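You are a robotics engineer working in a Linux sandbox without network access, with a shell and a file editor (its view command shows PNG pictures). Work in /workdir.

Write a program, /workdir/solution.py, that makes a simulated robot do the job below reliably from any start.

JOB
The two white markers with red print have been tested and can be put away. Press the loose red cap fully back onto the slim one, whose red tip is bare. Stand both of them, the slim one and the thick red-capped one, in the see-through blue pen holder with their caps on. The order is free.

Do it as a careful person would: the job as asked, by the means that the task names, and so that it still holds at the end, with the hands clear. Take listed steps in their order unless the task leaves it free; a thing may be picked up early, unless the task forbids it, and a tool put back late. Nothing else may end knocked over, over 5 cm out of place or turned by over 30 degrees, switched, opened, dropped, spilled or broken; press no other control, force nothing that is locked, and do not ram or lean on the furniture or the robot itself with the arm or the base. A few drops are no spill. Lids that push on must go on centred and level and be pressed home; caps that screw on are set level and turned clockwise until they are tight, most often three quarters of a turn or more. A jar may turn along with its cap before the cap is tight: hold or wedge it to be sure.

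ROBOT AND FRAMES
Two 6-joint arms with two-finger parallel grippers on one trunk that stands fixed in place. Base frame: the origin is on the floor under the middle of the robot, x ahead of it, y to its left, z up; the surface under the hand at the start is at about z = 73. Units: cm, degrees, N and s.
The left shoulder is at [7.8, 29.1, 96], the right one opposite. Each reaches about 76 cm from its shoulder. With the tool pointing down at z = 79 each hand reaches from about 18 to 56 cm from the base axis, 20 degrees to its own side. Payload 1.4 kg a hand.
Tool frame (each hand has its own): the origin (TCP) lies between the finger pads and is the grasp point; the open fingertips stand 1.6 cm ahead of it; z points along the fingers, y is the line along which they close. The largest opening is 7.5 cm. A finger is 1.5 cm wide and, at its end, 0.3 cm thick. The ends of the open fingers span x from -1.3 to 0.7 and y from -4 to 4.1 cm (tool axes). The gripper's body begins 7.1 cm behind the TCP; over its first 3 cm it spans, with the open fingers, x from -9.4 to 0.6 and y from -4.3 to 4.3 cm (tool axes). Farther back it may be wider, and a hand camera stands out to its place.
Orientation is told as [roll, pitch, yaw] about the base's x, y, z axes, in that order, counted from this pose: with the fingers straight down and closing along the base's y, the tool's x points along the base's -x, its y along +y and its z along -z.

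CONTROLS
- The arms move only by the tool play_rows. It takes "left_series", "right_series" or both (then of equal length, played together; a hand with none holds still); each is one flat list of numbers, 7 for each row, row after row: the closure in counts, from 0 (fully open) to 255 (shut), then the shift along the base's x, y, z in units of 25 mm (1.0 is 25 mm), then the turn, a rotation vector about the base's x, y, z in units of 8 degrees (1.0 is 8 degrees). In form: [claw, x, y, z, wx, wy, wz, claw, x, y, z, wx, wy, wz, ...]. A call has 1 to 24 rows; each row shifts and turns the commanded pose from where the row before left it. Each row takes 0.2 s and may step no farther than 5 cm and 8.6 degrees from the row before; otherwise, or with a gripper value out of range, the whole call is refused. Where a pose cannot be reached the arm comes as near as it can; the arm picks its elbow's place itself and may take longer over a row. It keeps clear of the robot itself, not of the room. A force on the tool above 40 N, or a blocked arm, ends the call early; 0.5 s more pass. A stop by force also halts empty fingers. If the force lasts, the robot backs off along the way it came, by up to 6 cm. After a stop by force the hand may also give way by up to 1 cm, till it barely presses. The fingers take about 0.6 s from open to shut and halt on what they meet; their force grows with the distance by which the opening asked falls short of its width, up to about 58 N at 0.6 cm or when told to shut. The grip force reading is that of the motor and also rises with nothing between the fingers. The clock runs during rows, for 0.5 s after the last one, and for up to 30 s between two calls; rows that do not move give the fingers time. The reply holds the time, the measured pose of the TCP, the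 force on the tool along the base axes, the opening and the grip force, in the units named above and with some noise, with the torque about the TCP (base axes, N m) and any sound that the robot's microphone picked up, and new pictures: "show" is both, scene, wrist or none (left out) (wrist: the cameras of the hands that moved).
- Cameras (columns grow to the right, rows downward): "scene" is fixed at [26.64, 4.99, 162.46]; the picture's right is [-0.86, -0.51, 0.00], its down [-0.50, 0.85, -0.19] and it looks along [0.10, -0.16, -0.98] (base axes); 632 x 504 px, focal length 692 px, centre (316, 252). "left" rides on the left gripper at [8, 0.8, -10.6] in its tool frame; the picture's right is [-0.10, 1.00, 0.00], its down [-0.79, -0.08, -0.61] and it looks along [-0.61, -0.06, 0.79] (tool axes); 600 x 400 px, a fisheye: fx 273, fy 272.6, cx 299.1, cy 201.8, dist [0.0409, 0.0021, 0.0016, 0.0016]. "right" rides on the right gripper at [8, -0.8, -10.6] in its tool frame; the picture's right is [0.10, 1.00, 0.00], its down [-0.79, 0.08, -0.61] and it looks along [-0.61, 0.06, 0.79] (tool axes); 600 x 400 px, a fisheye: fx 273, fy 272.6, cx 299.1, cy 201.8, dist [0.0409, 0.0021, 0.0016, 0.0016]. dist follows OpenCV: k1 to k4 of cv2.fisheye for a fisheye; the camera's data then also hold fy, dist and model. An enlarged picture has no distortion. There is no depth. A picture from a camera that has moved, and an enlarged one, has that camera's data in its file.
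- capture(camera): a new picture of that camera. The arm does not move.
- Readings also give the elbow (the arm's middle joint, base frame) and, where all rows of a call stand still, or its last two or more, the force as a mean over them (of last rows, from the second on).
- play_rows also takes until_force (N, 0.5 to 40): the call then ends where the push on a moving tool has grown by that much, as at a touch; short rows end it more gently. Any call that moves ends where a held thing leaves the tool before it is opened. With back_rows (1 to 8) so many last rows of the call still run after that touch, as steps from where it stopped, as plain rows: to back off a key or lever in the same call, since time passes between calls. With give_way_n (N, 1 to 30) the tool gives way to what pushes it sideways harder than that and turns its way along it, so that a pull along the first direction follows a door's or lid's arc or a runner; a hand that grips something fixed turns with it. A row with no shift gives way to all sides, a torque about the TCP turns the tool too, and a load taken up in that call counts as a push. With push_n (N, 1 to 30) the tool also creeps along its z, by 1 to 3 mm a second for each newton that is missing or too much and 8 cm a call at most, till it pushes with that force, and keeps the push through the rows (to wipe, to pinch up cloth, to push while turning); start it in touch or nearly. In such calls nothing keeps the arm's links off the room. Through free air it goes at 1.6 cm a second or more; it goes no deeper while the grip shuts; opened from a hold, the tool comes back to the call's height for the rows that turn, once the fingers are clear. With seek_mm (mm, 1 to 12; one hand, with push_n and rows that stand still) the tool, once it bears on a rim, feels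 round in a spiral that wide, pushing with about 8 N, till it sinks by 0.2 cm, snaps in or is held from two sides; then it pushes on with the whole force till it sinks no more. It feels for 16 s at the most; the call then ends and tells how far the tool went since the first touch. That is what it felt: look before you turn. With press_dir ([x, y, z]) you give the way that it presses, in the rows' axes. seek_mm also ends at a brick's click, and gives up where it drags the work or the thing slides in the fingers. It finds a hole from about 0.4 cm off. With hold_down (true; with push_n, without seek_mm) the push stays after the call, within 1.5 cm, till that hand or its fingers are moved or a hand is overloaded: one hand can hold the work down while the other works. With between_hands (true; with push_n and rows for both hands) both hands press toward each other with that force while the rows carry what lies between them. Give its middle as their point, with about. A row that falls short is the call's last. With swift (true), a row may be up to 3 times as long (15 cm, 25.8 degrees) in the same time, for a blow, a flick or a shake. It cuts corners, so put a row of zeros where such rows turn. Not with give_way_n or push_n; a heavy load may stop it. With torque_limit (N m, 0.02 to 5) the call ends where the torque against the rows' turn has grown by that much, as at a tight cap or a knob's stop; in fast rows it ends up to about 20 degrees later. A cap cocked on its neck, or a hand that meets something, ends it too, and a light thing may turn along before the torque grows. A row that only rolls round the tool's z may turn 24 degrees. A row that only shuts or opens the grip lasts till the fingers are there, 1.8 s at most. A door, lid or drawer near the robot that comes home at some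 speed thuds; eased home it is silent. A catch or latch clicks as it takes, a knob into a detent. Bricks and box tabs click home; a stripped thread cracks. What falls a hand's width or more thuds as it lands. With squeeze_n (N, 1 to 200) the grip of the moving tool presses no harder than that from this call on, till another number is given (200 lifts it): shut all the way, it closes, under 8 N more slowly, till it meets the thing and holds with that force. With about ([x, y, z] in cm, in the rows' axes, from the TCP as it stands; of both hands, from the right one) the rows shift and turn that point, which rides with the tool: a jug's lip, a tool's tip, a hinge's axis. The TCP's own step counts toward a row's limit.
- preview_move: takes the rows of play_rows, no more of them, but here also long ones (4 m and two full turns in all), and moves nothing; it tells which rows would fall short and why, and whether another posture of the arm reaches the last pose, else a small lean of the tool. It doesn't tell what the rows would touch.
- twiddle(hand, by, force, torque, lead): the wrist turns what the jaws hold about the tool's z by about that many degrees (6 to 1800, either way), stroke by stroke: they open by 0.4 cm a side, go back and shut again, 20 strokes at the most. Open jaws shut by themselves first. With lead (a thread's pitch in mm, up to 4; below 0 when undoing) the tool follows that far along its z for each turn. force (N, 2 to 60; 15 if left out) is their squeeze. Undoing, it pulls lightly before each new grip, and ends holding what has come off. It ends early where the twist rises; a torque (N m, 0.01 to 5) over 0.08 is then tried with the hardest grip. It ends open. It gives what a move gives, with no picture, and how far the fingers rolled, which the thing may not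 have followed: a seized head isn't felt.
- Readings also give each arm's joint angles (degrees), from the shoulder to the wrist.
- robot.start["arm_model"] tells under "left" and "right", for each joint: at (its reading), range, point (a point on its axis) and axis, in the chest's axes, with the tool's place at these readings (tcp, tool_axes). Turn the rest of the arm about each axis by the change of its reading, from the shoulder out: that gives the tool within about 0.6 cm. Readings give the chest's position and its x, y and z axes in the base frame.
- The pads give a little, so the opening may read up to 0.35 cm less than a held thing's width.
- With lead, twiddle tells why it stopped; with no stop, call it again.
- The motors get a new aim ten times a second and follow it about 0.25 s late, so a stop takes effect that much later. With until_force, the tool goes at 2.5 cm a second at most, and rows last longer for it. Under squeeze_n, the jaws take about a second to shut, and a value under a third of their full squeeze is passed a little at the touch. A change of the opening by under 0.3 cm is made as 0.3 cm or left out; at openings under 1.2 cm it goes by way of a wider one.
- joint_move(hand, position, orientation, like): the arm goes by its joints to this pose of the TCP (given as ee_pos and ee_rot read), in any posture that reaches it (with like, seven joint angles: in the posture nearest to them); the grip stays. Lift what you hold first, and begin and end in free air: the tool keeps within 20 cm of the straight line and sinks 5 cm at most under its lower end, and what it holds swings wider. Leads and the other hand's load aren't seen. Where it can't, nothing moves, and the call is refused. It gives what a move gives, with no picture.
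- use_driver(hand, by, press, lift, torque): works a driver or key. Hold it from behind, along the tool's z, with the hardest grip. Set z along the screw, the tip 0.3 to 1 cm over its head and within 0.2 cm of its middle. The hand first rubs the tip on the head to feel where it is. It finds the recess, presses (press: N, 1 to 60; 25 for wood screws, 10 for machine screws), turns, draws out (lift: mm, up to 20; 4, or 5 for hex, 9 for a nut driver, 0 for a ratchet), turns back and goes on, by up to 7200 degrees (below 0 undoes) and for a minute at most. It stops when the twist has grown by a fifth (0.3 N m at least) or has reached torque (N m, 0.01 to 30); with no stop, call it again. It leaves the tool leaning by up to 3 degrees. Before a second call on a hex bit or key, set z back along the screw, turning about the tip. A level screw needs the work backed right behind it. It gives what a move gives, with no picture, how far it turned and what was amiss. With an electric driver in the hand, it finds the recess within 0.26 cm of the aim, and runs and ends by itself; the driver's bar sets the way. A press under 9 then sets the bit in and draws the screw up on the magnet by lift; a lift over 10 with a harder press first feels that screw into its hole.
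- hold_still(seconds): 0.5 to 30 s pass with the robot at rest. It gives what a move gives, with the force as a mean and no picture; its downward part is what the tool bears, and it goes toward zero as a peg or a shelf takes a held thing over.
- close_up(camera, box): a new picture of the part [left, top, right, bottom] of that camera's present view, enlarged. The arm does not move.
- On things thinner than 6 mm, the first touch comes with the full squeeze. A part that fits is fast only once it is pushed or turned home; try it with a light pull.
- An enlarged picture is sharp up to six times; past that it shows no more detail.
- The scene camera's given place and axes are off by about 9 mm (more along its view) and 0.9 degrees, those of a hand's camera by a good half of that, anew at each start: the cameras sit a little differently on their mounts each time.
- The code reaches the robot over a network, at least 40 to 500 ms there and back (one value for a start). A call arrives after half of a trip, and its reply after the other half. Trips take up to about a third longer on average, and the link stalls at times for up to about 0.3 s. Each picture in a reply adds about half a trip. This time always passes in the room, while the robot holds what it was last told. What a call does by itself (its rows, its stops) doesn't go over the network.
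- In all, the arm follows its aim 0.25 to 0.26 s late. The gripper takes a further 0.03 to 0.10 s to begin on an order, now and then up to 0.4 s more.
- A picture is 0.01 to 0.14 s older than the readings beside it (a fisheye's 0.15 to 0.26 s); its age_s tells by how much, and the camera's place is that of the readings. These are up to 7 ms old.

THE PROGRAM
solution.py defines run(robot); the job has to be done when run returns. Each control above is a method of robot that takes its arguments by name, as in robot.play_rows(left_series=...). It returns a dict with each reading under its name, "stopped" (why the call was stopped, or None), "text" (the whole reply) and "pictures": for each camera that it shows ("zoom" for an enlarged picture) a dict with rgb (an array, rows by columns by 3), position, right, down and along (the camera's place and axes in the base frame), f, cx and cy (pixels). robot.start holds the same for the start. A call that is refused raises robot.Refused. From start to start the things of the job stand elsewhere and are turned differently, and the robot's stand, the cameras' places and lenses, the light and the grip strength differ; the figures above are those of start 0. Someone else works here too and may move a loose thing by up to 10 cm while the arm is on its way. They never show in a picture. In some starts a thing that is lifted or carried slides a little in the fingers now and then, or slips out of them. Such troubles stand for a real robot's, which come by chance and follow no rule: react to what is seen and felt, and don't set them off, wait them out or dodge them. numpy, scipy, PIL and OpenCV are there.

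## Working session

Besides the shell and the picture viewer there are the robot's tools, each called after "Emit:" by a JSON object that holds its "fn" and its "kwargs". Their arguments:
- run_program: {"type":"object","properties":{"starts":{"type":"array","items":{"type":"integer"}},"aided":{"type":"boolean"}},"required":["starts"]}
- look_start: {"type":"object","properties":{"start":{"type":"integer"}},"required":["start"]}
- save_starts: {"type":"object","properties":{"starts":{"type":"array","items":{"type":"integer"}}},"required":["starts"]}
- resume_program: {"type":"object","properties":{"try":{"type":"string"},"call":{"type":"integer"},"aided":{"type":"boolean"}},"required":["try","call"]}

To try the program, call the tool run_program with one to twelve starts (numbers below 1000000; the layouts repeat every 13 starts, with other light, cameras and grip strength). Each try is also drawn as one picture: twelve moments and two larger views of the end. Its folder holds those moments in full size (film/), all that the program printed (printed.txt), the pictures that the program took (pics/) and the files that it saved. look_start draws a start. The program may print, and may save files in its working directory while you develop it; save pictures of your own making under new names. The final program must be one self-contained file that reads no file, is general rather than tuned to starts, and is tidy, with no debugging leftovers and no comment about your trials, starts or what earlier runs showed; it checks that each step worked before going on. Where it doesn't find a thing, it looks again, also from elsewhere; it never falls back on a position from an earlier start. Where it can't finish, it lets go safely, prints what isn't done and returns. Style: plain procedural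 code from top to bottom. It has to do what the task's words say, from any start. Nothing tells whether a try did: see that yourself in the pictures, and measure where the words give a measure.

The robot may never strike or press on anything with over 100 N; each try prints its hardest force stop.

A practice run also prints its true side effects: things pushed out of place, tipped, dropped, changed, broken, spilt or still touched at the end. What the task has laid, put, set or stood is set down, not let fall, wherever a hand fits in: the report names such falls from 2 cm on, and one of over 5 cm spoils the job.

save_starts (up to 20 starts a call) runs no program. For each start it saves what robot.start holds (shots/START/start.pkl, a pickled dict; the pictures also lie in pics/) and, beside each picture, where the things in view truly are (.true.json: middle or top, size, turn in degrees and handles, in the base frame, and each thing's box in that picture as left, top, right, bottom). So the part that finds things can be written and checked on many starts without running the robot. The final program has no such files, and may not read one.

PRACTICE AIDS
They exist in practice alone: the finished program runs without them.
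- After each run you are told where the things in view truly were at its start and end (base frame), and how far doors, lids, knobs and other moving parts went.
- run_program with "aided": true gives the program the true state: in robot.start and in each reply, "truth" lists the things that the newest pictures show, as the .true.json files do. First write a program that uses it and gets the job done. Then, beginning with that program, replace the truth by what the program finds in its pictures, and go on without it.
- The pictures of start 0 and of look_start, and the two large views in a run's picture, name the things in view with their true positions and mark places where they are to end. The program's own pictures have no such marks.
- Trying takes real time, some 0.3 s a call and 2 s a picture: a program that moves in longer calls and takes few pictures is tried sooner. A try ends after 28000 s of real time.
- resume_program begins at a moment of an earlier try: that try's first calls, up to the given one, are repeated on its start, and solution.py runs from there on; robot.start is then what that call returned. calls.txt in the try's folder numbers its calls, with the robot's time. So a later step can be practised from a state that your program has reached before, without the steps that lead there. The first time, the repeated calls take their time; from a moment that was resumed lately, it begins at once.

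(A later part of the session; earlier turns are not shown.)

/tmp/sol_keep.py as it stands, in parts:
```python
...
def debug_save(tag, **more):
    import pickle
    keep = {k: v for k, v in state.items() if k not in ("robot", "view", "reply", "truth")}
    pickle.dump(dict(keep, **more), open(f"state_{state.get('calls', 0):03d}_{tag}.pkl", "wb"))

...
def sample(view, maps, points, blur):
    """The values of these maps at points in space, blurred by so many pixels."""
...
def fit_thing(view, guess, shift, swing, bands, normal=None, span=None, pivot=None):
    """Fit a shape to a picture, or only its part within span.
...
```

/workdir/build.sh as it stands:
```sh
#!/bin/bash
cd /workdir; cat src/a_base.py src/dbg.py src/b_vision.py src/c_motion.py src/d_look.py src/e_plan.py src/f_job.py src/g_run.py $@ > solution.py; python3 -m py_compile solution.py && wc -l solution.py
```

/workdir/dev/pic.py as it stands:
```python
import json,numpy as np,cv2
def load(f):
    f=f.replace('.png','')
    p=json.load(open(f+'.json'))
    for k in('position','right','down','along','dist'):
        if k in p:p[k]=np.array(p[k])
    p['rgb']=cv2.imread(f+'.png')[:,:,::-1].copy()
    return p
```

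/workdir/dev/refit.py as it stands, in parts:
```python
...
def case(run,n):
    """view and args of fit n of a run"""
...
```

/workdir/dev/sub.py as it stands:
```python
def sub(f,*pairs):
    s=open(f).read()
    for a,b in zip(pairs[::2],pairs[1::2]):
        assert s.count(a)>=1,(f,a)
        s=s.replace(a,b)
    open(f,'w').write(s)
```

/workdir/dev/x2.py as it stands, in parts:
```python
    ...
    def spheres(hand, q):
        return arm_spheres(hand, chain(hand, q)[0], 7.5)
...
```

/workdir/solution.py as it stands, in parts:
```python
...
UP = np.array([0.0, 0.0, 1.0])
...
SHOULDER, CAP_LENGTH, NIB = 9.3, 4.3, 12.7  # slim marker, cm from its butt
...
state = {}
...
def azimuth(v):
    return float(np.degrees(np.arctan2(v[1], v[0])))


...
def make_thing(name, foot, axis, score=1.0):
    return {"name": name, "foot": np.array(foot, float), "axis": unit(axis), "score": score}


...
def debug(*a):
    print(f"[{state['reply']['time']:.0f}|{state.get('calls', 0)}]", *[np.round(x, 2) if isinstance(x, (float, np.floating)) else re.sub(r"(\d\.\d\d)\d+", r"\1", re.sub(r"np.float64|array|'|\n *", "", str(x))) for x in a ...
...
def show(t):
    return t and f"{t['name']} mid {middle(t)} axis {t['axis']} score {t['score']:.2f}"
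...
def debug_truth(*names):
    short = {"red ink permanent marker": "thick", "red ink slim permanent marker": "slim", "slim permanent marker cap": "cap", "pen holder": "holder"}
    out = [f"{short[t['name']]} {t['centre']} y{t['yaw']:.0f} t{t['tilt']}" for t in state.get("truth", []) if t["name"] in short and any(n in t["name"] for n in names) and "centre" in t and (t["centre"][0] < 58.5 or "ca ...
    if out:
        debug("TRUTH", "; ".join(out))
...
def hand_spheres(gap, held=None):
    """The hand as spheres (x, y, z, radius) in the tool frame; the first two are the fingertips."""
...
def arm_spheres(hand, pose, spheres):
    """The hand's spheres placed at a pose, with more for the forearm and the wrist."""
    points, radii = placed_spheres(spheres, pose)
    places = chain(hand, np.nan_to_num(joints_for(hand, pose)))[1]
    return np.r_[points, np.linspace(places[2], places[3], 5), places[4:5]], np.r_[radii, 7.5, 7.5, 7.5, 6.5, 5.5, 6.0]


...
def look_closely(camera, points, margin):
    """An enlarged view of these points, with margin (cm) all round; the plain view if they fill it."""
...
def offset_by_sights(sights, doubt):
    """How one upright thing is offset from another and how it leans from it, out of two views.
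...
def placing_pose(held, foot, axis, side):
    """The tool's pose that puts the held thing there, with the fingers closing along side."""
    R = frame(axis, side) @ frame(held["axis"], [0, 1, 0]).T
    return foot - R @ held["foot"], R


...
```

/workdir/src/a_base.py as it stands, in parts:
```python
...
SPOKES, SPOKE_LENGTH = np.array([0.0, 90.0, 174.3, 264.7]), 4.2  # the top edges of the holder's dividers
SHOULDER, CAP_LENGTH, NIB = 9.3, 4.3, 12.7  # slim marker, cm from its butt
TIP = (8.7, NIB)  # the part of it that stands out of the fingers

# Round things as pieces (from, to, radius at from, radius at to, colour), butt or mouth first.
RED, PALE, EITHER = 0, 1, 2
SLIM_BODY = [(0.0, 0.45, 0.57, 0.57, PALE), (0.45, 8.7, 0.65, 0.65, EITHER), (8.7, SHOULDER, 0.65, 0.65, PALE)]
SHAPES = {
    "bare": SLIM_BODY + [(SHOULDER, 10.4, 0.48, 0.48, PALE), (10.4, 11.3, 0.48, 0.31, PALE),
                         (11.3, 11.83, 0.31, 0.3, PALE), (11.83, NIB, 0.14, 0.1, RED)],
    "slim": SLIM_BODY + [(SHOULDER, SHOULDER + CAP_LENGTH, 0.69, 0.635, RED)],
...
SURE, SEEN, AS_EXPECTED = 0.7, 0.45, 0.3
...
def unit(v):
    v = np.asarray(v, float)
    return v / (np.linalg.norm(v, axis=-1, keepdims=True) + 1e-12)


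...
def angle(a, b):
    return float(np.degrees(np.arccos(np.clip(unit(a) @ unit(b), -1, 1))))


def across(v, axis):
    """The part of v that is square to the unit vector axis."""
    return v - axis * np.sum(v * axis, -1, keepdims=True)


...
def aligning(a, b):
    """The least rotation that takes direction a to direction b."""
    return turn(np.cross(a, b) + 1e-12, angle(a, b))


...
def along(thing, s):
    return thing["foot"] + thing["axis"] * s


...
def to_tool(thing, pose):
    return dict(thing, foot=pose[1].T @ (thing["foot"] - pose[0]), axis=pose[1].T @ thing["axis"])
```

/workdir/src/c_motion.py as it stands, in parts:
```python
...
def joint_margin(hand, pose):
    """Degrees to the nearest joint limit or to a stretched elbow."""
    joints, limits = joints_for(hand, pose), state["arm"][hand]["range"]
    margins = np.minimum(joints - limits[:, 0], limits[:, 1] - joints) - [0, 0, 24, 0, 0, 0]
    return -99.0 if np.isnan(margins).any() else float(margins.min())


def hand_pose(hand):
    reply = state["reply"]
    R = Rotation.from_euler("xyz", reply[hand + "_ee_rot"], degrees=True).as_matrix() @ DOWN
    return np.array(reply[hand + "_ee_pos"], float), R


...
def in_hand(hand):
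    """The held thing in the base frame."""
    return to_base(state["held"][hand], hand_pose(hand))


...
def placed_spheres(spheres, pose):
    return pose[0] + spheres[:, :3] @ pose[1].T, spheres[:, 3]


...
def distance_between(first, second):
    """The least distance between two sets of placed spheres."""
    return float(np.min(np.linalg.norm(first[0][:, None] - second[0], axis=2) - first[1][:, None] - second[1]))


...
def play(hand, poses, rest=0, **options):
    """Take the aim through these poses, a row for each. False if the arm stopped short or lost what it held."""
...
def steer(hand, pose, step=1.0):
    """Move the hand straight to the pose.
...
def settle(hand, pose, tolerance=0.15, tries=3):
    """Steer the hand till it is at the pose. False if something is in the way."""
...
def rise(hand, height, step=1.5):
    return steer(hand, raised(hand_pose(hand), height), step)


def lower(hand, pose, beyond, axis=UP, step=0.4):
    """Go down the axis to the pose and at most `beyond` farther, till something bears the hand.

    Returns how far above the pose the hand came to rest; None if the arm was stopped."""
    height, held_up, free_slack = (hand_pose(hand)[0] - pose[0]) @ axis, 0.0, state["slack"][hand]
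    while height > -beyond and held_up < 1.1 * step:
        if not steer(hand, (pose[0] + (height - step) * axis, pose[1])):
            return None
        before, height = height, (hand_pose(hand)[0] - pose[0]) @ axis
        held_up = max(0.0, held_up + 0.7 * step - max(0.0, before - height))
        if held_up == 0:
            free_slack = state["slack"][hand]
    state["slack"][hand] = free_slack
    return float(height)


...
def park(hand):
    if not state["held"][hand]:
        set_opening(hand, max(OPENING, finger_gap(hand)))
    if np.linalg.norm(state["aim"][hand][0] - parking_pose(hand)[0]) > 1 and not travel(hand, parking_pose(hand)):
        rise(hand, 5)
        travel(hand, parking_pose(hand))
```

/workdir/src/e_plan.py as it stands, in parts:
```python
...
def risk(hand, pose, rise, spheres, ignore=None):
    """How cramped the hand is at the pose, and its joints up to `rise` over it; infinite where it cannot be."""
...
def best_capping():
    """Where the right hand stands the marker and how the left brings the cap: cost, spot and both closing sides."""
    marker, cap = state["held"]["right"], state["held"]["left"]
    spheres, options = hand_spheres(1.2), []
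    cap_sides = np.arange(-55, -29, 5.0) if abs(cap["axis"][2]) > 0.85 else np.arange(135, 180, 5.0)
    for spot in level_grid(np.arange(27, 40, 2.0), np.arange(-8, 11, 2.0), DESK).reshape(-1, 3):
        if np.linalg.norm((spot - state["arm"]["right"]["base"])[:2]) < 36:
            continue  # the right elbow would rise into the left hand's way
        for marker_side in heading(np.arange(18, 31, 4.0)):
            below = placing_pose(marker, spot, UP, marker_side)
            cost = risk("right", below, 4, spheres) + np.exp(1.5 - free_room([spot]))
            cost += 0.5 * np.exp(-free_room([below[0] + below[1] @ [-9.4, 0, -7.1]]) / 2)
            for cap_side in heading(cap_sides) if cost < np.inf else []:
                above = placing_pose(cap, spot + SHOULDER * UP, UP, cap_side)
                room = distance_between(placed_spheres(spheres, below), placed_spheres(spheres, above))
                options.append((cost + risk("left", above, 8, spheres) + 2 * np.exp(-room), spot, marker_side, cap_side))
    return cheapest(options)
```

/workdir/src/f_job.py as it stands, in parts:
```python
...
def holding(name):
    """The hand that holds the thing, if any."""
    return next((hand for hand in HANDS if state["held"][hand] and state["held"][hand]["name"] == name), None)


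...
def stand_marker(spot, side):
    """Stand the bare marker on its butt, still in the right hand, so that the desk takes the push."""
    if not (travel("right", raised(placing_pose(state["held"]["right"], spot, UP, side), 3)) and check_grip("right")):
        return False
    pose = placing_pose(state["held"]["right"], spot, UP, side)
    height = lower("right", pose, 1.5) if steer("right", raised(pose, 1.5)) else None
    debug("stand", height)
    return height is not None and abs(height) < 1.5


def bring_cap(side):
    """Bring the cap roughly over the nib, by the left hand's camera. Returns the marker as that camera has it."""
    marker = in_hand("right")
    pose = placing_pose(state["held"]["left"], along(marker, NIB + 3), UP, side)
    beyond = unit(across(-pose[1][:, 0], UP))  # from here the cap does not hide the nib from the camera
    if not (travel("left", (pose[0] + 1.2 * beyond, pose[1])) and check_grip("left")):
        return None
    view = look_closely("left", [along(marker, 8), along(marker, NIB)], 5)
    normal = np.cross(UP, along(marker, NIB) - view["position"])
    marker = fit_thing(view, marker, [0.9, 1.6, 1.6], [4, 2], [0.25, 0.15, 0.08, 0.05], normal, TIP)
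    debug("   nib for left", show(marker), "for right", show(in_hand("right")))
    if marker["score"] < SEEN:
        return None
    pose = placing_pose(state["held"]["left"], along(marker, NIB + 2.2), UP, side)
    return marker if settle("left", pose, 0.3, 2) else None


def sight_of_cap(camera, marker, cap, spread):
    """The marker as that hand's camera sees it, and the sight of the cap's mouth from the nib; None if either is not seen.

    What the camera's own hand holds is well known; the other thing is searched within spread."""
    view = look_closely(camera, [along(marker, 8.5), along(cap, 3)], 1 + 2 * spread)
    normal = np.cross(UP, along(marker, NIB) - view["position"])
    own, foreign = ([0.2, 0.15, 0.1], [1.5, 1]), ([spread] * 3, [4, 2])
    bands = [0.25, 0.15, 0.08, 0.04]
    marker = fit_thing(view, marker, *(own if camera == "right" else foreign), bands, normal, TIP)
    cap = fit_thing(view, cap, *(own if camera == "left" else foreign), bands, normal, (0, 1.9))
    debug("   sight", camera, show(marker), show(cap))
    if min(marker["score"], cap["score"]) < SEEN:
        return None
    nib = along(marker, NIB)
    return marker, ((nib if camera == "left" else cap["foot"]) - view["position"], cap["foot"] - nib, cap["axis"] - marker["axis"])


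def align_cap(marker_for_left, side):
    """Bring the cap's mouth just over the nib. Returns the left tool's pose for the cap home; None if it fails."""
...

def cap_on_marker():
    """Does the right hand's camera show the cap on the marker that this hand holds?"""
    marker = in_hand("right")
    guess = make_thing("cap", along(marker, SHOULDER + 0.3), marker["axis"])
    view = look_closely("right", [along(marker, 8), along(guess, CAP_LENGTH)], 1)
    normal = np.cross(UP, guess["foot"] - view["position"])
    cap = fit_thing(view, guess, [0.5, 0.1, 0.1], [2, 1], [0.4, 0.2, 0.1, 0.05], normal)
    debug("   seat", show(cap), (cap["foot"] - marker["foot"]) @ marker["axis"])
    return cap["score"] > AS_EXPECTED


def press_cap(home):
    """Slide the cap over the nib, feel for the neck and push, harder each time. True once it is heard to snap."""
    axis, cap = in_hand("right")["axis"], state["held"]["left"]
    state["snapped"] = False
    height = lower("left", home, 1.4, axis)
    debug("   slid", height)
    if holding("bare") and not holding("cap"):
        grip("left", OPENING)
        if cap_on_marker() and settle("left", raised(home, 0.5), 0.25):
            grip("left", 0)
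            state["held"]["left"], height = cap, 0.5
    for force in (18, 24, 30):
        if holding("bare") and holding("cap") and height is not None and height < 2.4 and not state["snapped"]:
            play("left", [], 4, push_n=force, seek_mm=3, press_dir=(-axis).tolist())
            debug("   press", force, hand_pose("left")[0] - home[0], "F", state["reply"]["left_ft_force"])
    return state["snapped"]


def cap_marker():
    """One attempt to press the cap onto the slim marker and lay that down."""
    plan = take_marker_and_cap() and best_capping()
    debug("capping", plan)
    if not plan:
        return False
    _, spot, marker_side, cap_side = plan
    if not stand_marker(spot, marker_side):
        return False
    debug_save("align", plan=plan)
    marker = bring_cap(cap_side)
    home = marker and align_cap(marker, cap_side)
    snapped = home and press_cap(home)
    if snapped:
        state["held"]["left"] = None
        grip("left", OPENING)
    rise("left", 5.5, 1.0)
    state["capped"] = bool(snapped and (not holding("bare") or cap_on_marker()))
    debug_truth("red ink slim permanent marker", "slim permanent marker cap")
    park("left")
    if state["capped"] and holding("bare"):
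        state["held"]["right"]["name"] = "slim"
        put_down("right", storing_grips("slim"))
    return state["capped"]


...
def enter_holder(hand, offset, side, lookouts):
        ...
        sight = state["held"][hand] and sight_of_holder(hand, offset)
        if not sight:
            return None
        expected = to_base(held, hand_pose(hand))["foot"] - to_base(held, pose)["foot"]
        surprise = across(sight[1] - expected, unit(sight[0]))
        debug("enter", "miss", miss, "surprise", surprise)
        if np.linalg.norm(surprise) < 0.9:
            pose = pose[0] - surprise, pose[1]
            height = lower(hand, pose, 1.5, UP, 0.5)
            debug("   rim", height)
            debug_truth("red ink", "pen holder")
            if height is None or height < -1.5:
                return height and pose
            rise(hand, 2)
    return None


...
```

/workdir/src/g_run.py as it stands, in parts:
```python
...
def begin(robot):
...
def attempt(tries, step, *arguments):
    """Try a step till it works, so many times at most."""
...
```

View /tmp/m.png

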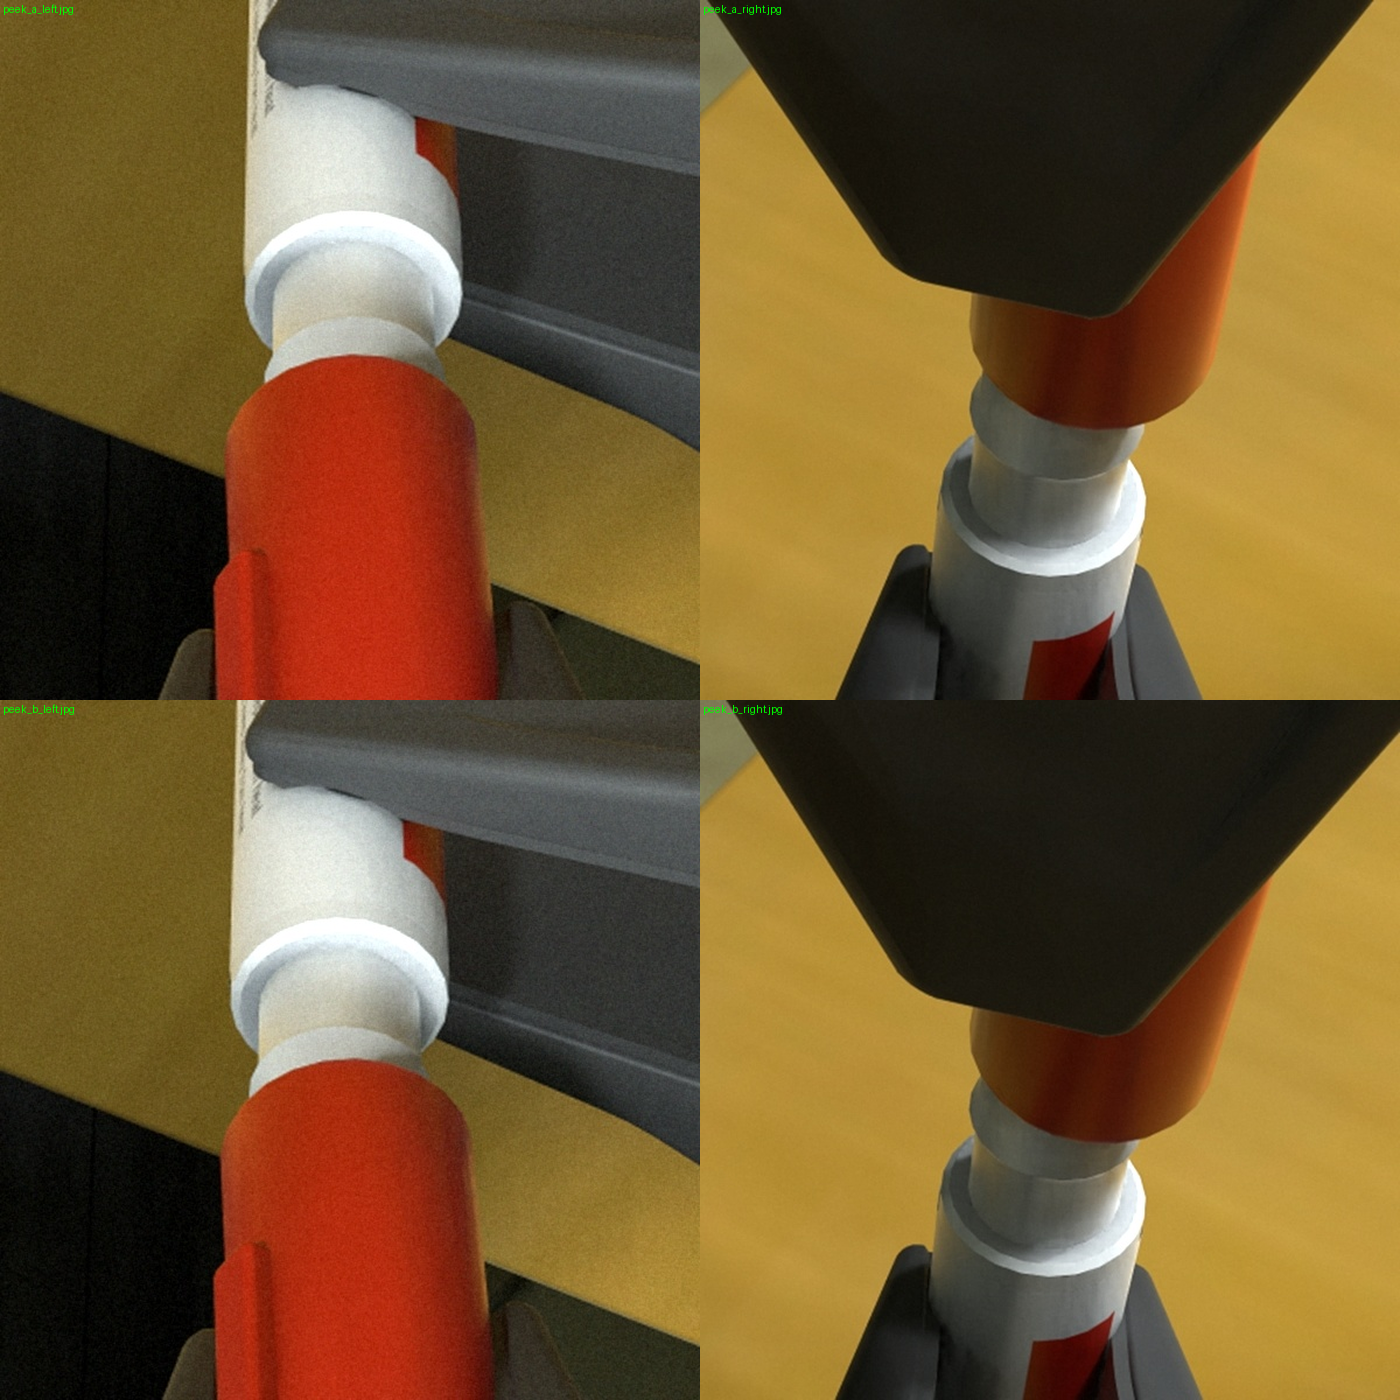

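```bash
cd /workdir && cat dev/refit.py; cat > dev/t20.py <<'E'
exec(open('dev/refit.py').read())
for run_, n in (('016',49),('016',62),('016',47)):
    view, a = case(run_, n)
    m = fit_thing(view, *a)
    side = unit(np.cross(m["axis"], along(m,10.5)-view["position"]))
    radii=np.linspace(0.0,0.8,81)
    out=[]
    for s in np.arange(8.8,12.75,0.1):
        r=[]
        for sg in (-1,1):
            pts=(along(m,s)+sg*side*radii[:,None])[None]
            v=sample(view,["kind"],pts,0.5)[0][0][:,2]
            k=np.where(v<0.5)[0]
            r.append(radii[k[0]] if len(k) else np.nan)
        out.append(f"{s:.1f}:{r[0]:.2f}/{r[1]:.2f}")
    print(run_,n,' '.join(out), 'view angle', angle(m["axis"], view["position"]-along(m,10.5)), np.linalg.norm(view["position"]-along(m,10.5)))
E
python dev/t20.py
```

```text
import sys,pickle,glob,os,json; sys.path.insert(0,'/workdir/dev')
exec(''.join(open(f'/workdir/src/{n}.py').read() for n in('a_base','dbg','b_vision')))
from pic import load
os.system('rm -rf /tmp/f; mkdir /tmp/f'); FITDIR[0]='/tmp/f/'
_c={}
def case(run,n):
    """view and args of fit n of a run"""
    d=glob.glob(f'/workdir/runs/{run}*')[0]
    pos,cx,f,chk,a=pickle.load(open(f'{d}/arg_{n:03d}.pkl','rb'))
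    if d not in _c: _c[d]=[(j[:-5],json.load(open(j))) for j in sorted(glob.glob(d+'/pics/*.json')) if 'true' not in j]
    for p,j in _c[d]:
        if np.allclose(j['position'],pos,atol=0.02) and abs(j['f']-f)<0.5:
            v=load(p)
            if int(v['rgb'][::7,::7].astype(int).sum())==chk: return make_view(v),a
    raise KeyError(n)
016 49 8.8:0.69/0.69 8.9:0.69/0.70 9.0:0.69/0.69 9.1:0.68/0.68 9.2:0.65/0.68 9.3:0.62/0.68 9.4:0.57/0.61 9.5:0.53/0.55 9.6:0.54/0.56 9.7:0.56/0.57 9.8:0.56/0.56 9.9:0.55/0.55 10.0:0.52/0.52 10.1:0.50/0.50 10.2:0.50/0.50 10.3:0.50/0.50 10.4:0.50/0.50 10.5:0.49/0.49 10.6:0.48/0.48 10.7:0.46/0.46 10.8:0.44/0.44 10.9:0.42/0.42 11.0:0.40/0.40 11.1:0.38/0.38 11.2:0.36/0.36 11.3:0.34/0.34 11.4:0.34/0.34 11.5:0.33/0.33 11.6:0.33/0.33 11.7:0.33/0.32 11.8:0.33/0.33 11.9:0.32/0.32 12.0:0.28/0.28 12.1:0.17/0.18 12.2:0.16/0.16 12.3:0.16/0.15 12.4:0.16/0.15 12.5:0.14/0.13 12.6:0.12/0.12 12.7:0.10/0.10 view angle 38.30915359536848 18.54423613359671
016 62 8.8:0.69/0.69 8.9:0.69/0.69 9.0:0.69/0.69 9.1:0.68/0.68 9.2:0.65/0.67 9.3:0.62/0.65 9.4:0.57/0.60 9.5:0.52/0.54 9.6:0.54/0.55 9.7:0.56/0.57 9.8:0.56/0.56 9.9:0.55/0.55 10.0:0.52/0.52 10.1:0.50/0.50 10.2:0.50/0.50 10.3:0.50/0.50 10.4:0.50/0.50 10.5:0.49/0.49 10.6:0.48/0.48 10.7:0.46/0.46 10.8:0.44/0.44 10.9:0.42/0.42 11.0:0.40/0.40 11.1:0.38/0.38 11.2:0.36/0.36 11.3:0.34/0.34 11.4:0.33/0.33 11.5:0.33/0.33 11.6:0.32/0.33 11.7:0.32/0.32 11.8:0.32/0.33 11.9:0.31/0.32 12.0:0.27/0.27 12.1:0.16/0.16 12.2:0.16/0.16 12.3:0.16/0.15 12.4:0.15/0.15 12.5:0.13/0.13 12.6:0.11/0.11 12.7:0.09/0.09 view angle 39.09344618419238 18.48118263343049
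016 47 8.8:0.64/0.42 8.9:0.65/0.47 9.0:0.65/0.03 9.1:0.00/0.00 9.2:0.00/0.00 9.3:0.00/0.00 9.4:0.00/0.00 9.5:0.00/0.00 9.6:0.58/0.24 9.7:0.54/0.32 9.8:0.48/0.25 9.9:0.48/0.22 10.0:0.50/0.20 10.1:0.50/0.17 10.2:0.49/0.15 10.3:0.47/0.13 10.4:0.45/0.13 10.5:0.45/0.14 10.6:0.45/0.14 10.7:0.45/0.14 10.8:0.44/0.14 10.9:0.41/0.14 11.0:0.39/0.12 11.1:0.37/0.12 11.2:0.35/0.11 11.3:0.33/0.11 11.4:0.31/0.10 11.5:0.30/0.09 11.6:0.29/0.13 11.7:0.29/0.22 11.8:0.29/0.12 11.9:0.28/0.13 12.0:0.24/0.22 12.1:0.13/0.12 12.2:0.13/0.12 12.3:0.13/0.12 12.4:0.11/0.11 12.5:0.09/0.09 12.6:0.07/0.07 12.7:0.03/0.04 view angle 41.51865906009038 11.744332017692969
```

```bash
cd /workdir && awk -F'[|\\]]' '$2>=96 && $2<=101 || $2>=155 && $2<=160' runs/018_start104/printed.txt | cut -c1-220; cat > dev/t21.py <<'E'
import pickle
exec(open('solution.py').read())
for f,off in (("state_096_align.pkl",[-0.2,-3.8,0]),("state_115_align.pkl",[0,-3.5,0]),("state_155_align.pkl",[0,-3.6,0]),("state_174_align.pkl",[0.2,-3.6,0])):
    st=pickle.load(open("runs/018_start104/"+f,"rb")); state.clear(); state.update(st)
    _,spot,ms,cs=st["plan"]
    cap=make_thing("cap",[1.22,0.36,2.08],[-0.26,-0.02,-0.96])
    below=placing_pose(st["held"]["right"],spot,UP,ms)
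    for o in ([0,0,0],off):
      for h in (NIB+2.2,SHOULDER):
        above=placing_pose(cap,spot+h*UP+o,UP,cs)
        sp=hand_spheres(1.2)
        A=arm_spheres("left",above,sp);B=arm_spheres("right",below,sp)
        D=np.linalg.norm(A[0][:,None]-B[0],axis=2)-A[1][:,None]-B[1]
        n=len(sp)
        def best(I,J):
            d=D[np.ix_(I,J)]; i,j=np.unravel_index(d.argmin(),d.shape); return f"{d.min():.1f}({I[i]},{J[j]})"
        F=list(range(24));H=list(range(24,n));M=list(range(n,n+6))
        print(f[6:9],spot[:2],round(azimuth(cs)),o,h,"ff",best(F,F),"fh",best(F,H),"hf",best(H,F),"hh",best(H,H),"ha",best(F+H,M),"ah",best(M,F+H),"aa",best(M,M))
print(n)
E
python dev/t21.py
```

```text
[141|96]       steer r by [ 0.07 -0.01 -0.4 ] off [0.05 0.06 0.35] 1.1 lag [-0.16 -0.28 -1.28] w [0.1 2.  0.3 0.3 0.  0.3] Fz 5.6
[141|96] stand -0.06
[141|96] travel left [26.51  1.75 92.07] rows 19 spare 0.06
[146|98]    grip left {name: cap, foot: ([0.65, 0.31, 3.4 ]), axis: ([-0.37, -0.02, -0.93]), score: 0.78} -> {name: cap, foot: ([1.21, 0.37, 2.07]), axis: ([-0.27, -0.02, -0.96]), score: 0.84} gap 1.33
[146|99]    nib for left bare mid [26.86 -1.69 79.03] axis [-0.03  0.06  1.  ] score 0.87 for right bare mid [27.05  2.1  79.33] axis [ 0.   -0.02  1.  ] score 0.52
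[149|100] TEXT [left hand out of reach, approached as far as the arm can: row 4 (row 4: the arm would meet the other arm; short by 0.5 cm and 1.0 degrees)]
[150|101] TEXT [left hand out of reach, approached as far as the arm can: row 2 (row 2: the arm would meet the other arm; short by 0.3 cm and 0.0 degrees)]
[150|101] TRUTH slim [27.7, 1.5, 79.4] y64 t3; cap [27.4, 3.8, 91.1] y99 t5
[150|101] travel left [31. 24. 88.] rows 18 spare 0.3
[279|155]       steer r by [-0.15 -0.08 -0.4 ] off [0.14 0.1  0.37] 0.7 lag [-0.41 -0.31 -1.05] w [0.2 1.6 0.4 0.9 0.  0.5] Fz 3.7
[279|155] stand -0.24
[279|155] travel left [29.66 -1.06 90.8 ] rows 17 spare 0.3
[283|157]    grip left {name: cap, foot: ([1.22, 0.36, 2.08]), axis: ([-0.26, -0.02, -0.96]), score: 0.87} -> {name: cap, foot: ([1.22, 0.33, 2.03]), axis: ([-0.26, -0.02, -0.97]), score: 0.89} gap 1.29
[283|158]    nib for left bare mid [31.15 -3.46 78.93] axis [-0.01  0.03  1.  ] score 0.87 for right bare mid [31.15  0.14 79.12] axis [ 0.   -0.01  1.  ] score 0.53
[286|159] TEXT [left hand out of reach, approached as far as the arm can: row 2 (row 2: the arm would meet the other arm; short by 0.5 cm and 0.0 degrees)]
[287|160] TEXT [left hand out of reach, approached as far as the arm can: row 2 (row 2: the arm would meet the other arm; short by 0.7 cm and 0.0 degrees)]
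[287|160] TRUTH slim [31.9, -0.5, 79.4] y63 t2; cap [29.9, 2.4, 89.6] y97 t8
[287|160] travel left [31. 24. 88.] rows 17 spare 0.3
096 [27.  2.] -50 [0, 0, 0] 14.899999999999999 ff 7.0(1,6) fh 3.7(11,41) hf 13.7(26,17) hh 4.1(26,41) ha 5.3(35,44) ah 6.5(47,41) aa 2.6(47,44)
096 [27.  2.] -50 [0, 0, 0] 9.3 ff 1.9(1,2) fh 3.2(19,41) hf 8.4(26,17) hh 1.6(29,41) ha 6.1(37,44) ah 1.3(47,41) aa 1.5(47,44)
096 [27.  2.] -50 [-0.2, -3.8, 0] 14.899999999999999 ff 5.8(1,16) fh 0.9(11,41) hf 13.1(26,16) hh 2.1(26,41) ha 2.3(35,44) ah 6.2(47,41) aa -1.1(47,43)
096 [27.  2.] -50 [-0.2, -3.8, 0] 9.3 ff 1.0(1,10) fh 0.9(17,41) hf 7.6(26,16) hh -1.1(26,41) ha 2.5(37,44) ah 0.7(47,41) aa -2.3(47,44)
115 [27.  6.] -55 [0, 0, 0] 14.899999999999999 ff 7.0(1,6) fh 3.8(11,41) hf 13.7(26,17) hh 4.1(26,41) ha 6.5(35,44) ah 6.4(47,41) aa 4.1(47,44)
115 [27.  6.] -55 [0, 0, 0] 9.3 ff 2.0(1,2) fh 3.5(19,41) hf 8.4(26,17) hh 1.9(29,41) ha 7.3(35,45) ah 1.3(47,41) aa 3.1(47,44)
115 [27.  6.] -55 [0, -3.5, 0] 14.899999999999999 ff 5.9(1,16) fh 1.1(11,41) hf 13.1(26,16) hh 2.2(26,41) ha 3.4(35,44) ah 6.0(47,41) aa 0.8(47,44)
115 [27.  6.] -55 [0, -3.5, 0] 9.3 ff 1.1(1,10) fh 1.1(17,41) hf 7.6(26,16) hh -0.9(26,41) ha 4.0(37,44) ah 0.5(47,41) aa -0.5(47,44)
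155 [31.  0.] -45 [0, 0, 0] 14.899999999999999 ff 6.9(1,6) fh 3.8(13,41) hf 13.6(26,17) hh 4.2(29,41) ha 4.3(35,44) ah 6.5(47,41) aa 2.6(47,43)
155 [31.  0.] -45 [0, 0, 0] 9.3 ff 1.8(1,2) fh 3.2(19,41) hf 8.4(26,17) hh 1.7(29,41) ha 5.4(35,44) ah 1.3(47,41) aa 1.2(47,44)
155 [31.  0.] -45 [0, -3.6, 0] 14.899999999999999 ff 5.7(1,16) fh 1.1(11,41) hf 13.1(26,16) hh 2.2(26,41) ha 1.4(35,44) ah 6.0(47,41) aa -1.1(47,43)
155 [31.  0.] -45 [0, -3.6, 0] 9.3 ff 0.9(1,10) fh 1.1(17,41) hf 7.6(26,16) hh -0.8(26,41) ha 2.2(37,44) ah 0.6(47,41) aa -2.4(47,44)
174 [29.  8.] -50 [0, 0, 0] 14.899999999999999 ff 6.9(1,6) fh 4.1(11,41) hf 13.6(26,17) hh 4.4(26,41) ha 6.5(35,44) ah 6.4(47,41) aa 5.3(47,44)
174 [29.  8.] -50 [0, 0, 0] 9.3 ff 1.8(1,2) fh 3.5(19,41) hf 8.3(26,17) hh 2.0(29,41) ha 7.0(35,45) ah 1.3(47,41) aa 4.1(47,44)
174 [29.  8.] -50 [0.2, -3.6, 0] 14.899999999999999 ff 5.7(1,16) fh 1.1(11,41) hf 13.1(26,16) hh 2.2(26,41) ha 3.1(35,44) ah 5.8(47,41) aa 1.8(47,44)
174 [29.  8.] -50 [0.2, -3.6, 0] 9.3 ff 0.9(1,10) fh 1.2(17,41) hf 7.5(26,16) hh -0.8(26,41) ha 4.0(35,45) ah 0.3(47,41) aa 0.4(47,44)
42
```

```bash
cd /workdir && python - <<'E'
exec(open('dev/sub.py').read())
sub('src/a_base.py','''SHOULDER, CAP_LENGTH, NIB = 9.3, 4.3, 12.7  # slim marker, cm from its butt
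TIP = (8.7, NIB)  # the part of it that stands out of the fingers
''','''CAP_LENGTH = 4.3
CLEAR, SHOULDER, NECK, NIB = 8.7, 9.3, 10.5, 12.7  # slim marker, cm from its butt; CLEAR is just past the fingers
''','''    "bare": SLIM_BODY + [(SHOULDER, 10.4, 0.48, 0.48, PALE), (10.4, 11.3, 0.48, 0.31, PALE),
                         (11.3, 11.83, 0.31, 0.3, PALE), (11.83, NIB, 0.14, 0.1, RED)],''',
'''    "bare": SLIM_BODY + [(SHOULDER, 9.7, 0.47, 0.47, PALE), (9.7, 9.95, 0.52, 0.52, PALE), (9.95, NECK, 0.47, 0.47, PALE),
                         (NECK, 11.3, 0.47, 0.31, PALE), (11.3, 11.83, 0.31, 0.3, PALE), (11.83, NIB, 0.14, 0.1, RED)],''')
s=open('src/f_job.py').read()
a=s.index('def sight_of_cap('); b=s.index('def cap_on_marker(')
s=s[:a]+'''def sight_of_cap(camera, marker, cap, mouth, spread):
    """The marker as that hand's camera sees it, and the sight of the cap's mouth from the marker's axis at `mouth`.

    What the camera's own hand holds is well known; the other thing is searched within spread. None if one is not seen."""
    view = look_closely(camera, [along(marker, CLEAR), along(cap, 2.5)], 1 + 2 * spread)
    normal = np.cross(UP, along(marker, mouth) - view["position"])
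    own, foreign = ([0.2, 0.15, 0.1], [1.5, 1]), ([spread] * 3, [4, 2])
    bands = [0.25, 0.15, 0.08, 0.04]
    marker_spread = ([0.05, spread / 2, 0.05], [0.2, 0.2]) if mouth < NIB else own if camera == "right" else foreign
    marker = fit_thing(view, marker, *marker_spread, bands, normal, (CLEAR, min(NIB, mouth - 0.6)))
    cap = fit_thing(view, cap, *(own if camera == "left" else foreign), bands, normal, (0, 1.9))
    debug("   sight", camera, show(marker), show(cap))
    if min(marker["score"], cap["score"]) < AS_EXPECTED:
        return None
    point = along(marker, mouth)
    return marker, ((point if camera == "left" else cap["foot"]) - view["position"], cap["foot"] - point, cap["axis"] - marker["axis"])


def thread_cap(marker_for_left):
    """Lead the cap's mouth over the nib, down the cone and onto the neck, sighting it with both cameras at each halt.

    Returns the marker's axis as the left hand has to follow it; None if the cap does not get onto the neck."""
    halts, tolerances = (NIB + 1, NIB - 0.5, NECK + 0.3, NECK - 0.6), (0.25, 0.15, 0.09)
    marker, skew = in_hand("right"), np.zeros(3)  # skew: how far the cap drifts aside for each centimetre that it rises
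    mouth, halt, risen = NIB + 2.2, 0, 0.0
    cap = dict(in_hand("left"), foot=along(marker, mouth))
    for i in range(20):
        right = sight_of_cap("right", marker, cap, mouth, 0.3 if i else 0.7)
        left = sight_of_cap("left", marker_for_left, in_hand("left"), mouth, 0.3)
        if not (right and left):
            return None
        marker, marker_for_left, axis = right[0], left[0], right[0]["axis"]
        offset, lean = offset_by_sights([right[1], left[1]], 0.1)
        skew += across(along(marker, mouth) + offset - cap["foot"], axis) * risen / (risen ** 2 + 1.5)
        cap = make_thing("cap", along(marker, mouth) + offset, axis)
        mouth, miss, way = mouth + offset @ axis, across(offset, axis), unit(axis - skew)
        debug("thread", "halt", halt, "mouth", mouth, "miss", miss, np.linalg.norm(miss), "lean", angle(axis + lean, axis), "way", way)
        debug_truth("red ink slim permanent marker", "slim permanent marker cap")
        if mouth < NECK - 0.3:
            state["held"]["right"] = to_tool(marker, hand_pose("right"))
            return way
        (p, R), pivot, upright = hand_pose("left"), in_hand("left")["foot"], aligning(axis + lean, axis)
        stuck = halt and mouth > halts[halt] + 0.3 or halt == 3
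        onward = not stuck and mouth < halts[halt] + 0.4 and np.linalg.norm(miss) < tolerances[halt] and angle(axis + lean, axis) < 4
        halt += 1 if onward else -1 if stuck else 0
        pose = pivot + upright @ (p - pivot) - miss + (halts[halt] - mouth) * way, upright @ R
        if not (lower("left", pose, 0, way) is not None if onward else settle("left", pose, 0.06, 3)):
            return None
        moved = in_hand("left")["foot"] - pivot
        risen = moved @ axis
        cap["foot"], mouth = cap["foot"] + moved + skew * risen, mouth + risen
    return None


'''+s[b:]
a=s.index('def press_cap('); b=s.index('def cap_marker(')
s=s[:a]+'''def press_cap(way):
    """Push the cap home along the marker's axis, harder each time. True once it is heard to snap."""
    state["snapped"] = False
    for force in (18, 24, 30):
        if holding("bare") and holding("cap") and not state["snapped"]:
            play("left", [], 4, push_n=force, seek_mm=3, press_dir=(-way).tolist())
            debug("   press", force, hand_pose("left")[0], "F", state["reply"]["left_ft_force"])
    return state["snapped"]


'''+s[b:]
open('src/f_job.py','w').write(s)
sub('src/f_job.py','''    home = marker and align_cap(marker, cap_side)
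    snapped = home and press_cap(home)
''','''    way = marker and thread_cap(marker)
    snapped = way is not None and press_cap(way)
''','normal, TIP)','normal, (CLEAR, NIB))')
sub('src/c_motion.py','''    while height > -beyond and held_up < 1.1 * step:
        if not steer(hand, (pose[0] + (height - step) * axis, pose[1])):
            return None
        before, height = height, (hand_pose(hand)[0] - pose[0]) @ axis
        held_up = max(0.0, held_up + 0.7 * step - max(0.0, before - height))
''','''    while height > 0.15 - beyond and held_up < 1.1 * step:
        if not steer(hand, (pose[0] + max(height - step, -beyond) * axis, pose[1])):
            return None
        before, height = height, (hand_pose(hand)[0] - pose[0]) @ axis
        held_up = max(0.0, held_up + 0.7 * min(step, before + beyond) - max(0.0, before - height))
''')
sub('src/f_job.py','height = lower(hand, pose, 1.5, UP, 0.5)','height = lower(hand, pose, 1.8, UP, 0.5)')
sub('src/f_job.py','height is not None and abs(height) < 1.5','height is not None and abs(height) < 1.3')
sub('src/e_plan.py','''        if np.linalg.norm((spot - state["arm"]["right"]["base"])[:2]) < 36:
            continue  # the right elbow would rise into the left hand's way
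''','','''                room = distance_between(placed_spheres(spheres, below), placed_spheres(spheres, above))
                options.append((cost + risk("left", above, 8, spheres) + 2 * np.exp(-room), spot, marker_side, cap_side))
''','''                hands = distance_between(placed_spheres(spheres, below), placed_spheres(spheres, above))
                arms = distance_between(arm_spheres("right", below, spheres[:0]), arm_spheres("left", above, spheres[:0]))
                cramped = 2 * np.exp(-hands) + np.exp((3 - arms) / 1.5)
                options.append((cost + risk("left", above, 8, spheres) + cramped, spot, marker_side, cap_side))
''')
E
grep -n TIP src/*.py; ./build.sh; cat > dev/t22.py <<'E'
import pickle,glob,time
exec(open('solution.py').read())
for f in sorted(glob.glob("runs/01[568]*/state_*_align.pkl")):
    st=pickle.load(open(f,"rb")); state.clear(); state.update(st); state["failures"]=0
    t=time.time(); p=best_capping()
    sp=hand_spheres(1.2)
    below=placing_pose(st["held"]["right"],p[1],UP,p[2]); above=placing_pose(st["held"]["left"],p[1]+SHOULDER*UP,UP,p[3])
    print(f[5:],round(p[0],2),p[1],round(azimuth(p[2])),round(azimuth(p[3])),"arms",round(distance_between(arm_spheres("right", below, sp[:0]), arm_spheres("left", above, sp[:0])),1),"all",round(distance_between(arm_spheres("right", below, sp), arm_spheres("left", above, sp)),1),round(joint_margin("left",above)),round(joint_margin("right",below)),round(time.time()-t,1))
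E
python dev/t22.py
```

```text
1584 solution.py
015_start100/state_101_align.pkl 0.83 [29.  6. 73.] 30 -45 arms 6.0 all 1.7 24 21 0.7
016_start101/state_140_align.pkl 1.33 [31. 10. 73.] 30 -45 arms 5.0 all 1.2 22 14 0.6
016_start101/state_185_align.pkl 1.1 [31. 10. 73.] 30 -45 arms 5.5 all 1.6 21 14 0.6
018_start104/state_096_align.pkl 0.66 [31.  8. 73.] 30 -35 arms 7.2 all 1.9 30 20 0.7
018_start104/state_115_align.pkl 0.94 [31. 10. 73.] 30 -50 arms 5.2 all 1.4 17 14 0.7
018_start104/state_155_align.pkl 0.93 [31. 10. 73.] 30 -50 arms 5.0 all 1.2 17 14 0.7
018_start104/state_174_align.pkl 0.95 [35.  8. 73.] 26 -45 arms 5.1 all 1.3 21 17 0.7
018_start105/state_146_align.pkl 0.73 [35. 10. 73.] 30 -35 arms 7.8 all 1.5 23 22 0.7
018_start105/state_182_align.pkl 0.64 [33. 10. 73.] 30 -35 arms 7.8 all 1.7 25 18 0.7
018_start105/state_219_align.pkl 0.61 [31.  8. 73.] 30 -35 arms 7.2 all 1.7 30 20 0.7
018_start105/state_255_align.pkl 0.58 [31.  8. 73.] 30 -35 arms 7.3 all 1.8 29 20 0.7
018_start106/state_095_align.pkl 0.56 [31.  0. 73.] 18 -30 arms 6.7 all 2.6 39 15 0.5
```

```bash
cd /workdir && cat > dev/x2.py <<'E'


def run(robot):
    begin(robot)
    if not attempt(4, take_marker_and_cap):
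        return
    for n in range(3):
        state["failures"] = n
        plan = best_capping()
        debug("capping", plan)
        if not (plan and stand_marker(*plan[1:3])):
            return
        debug_save("align", plan=plan)
        marker = bring_cap(plan[3])
        way = marker and thread_cap(marker)
        snapped = way is not None and press_cap(way)
        debug("RESULT", snapped)
        rise("left", 5.5, 1.0)
        if not (holding("cap") and holding("bare")):
            return
        park("left")
        park("right")
E
./build.sh dev/x2.py
```

```text
1606 solution.py
```

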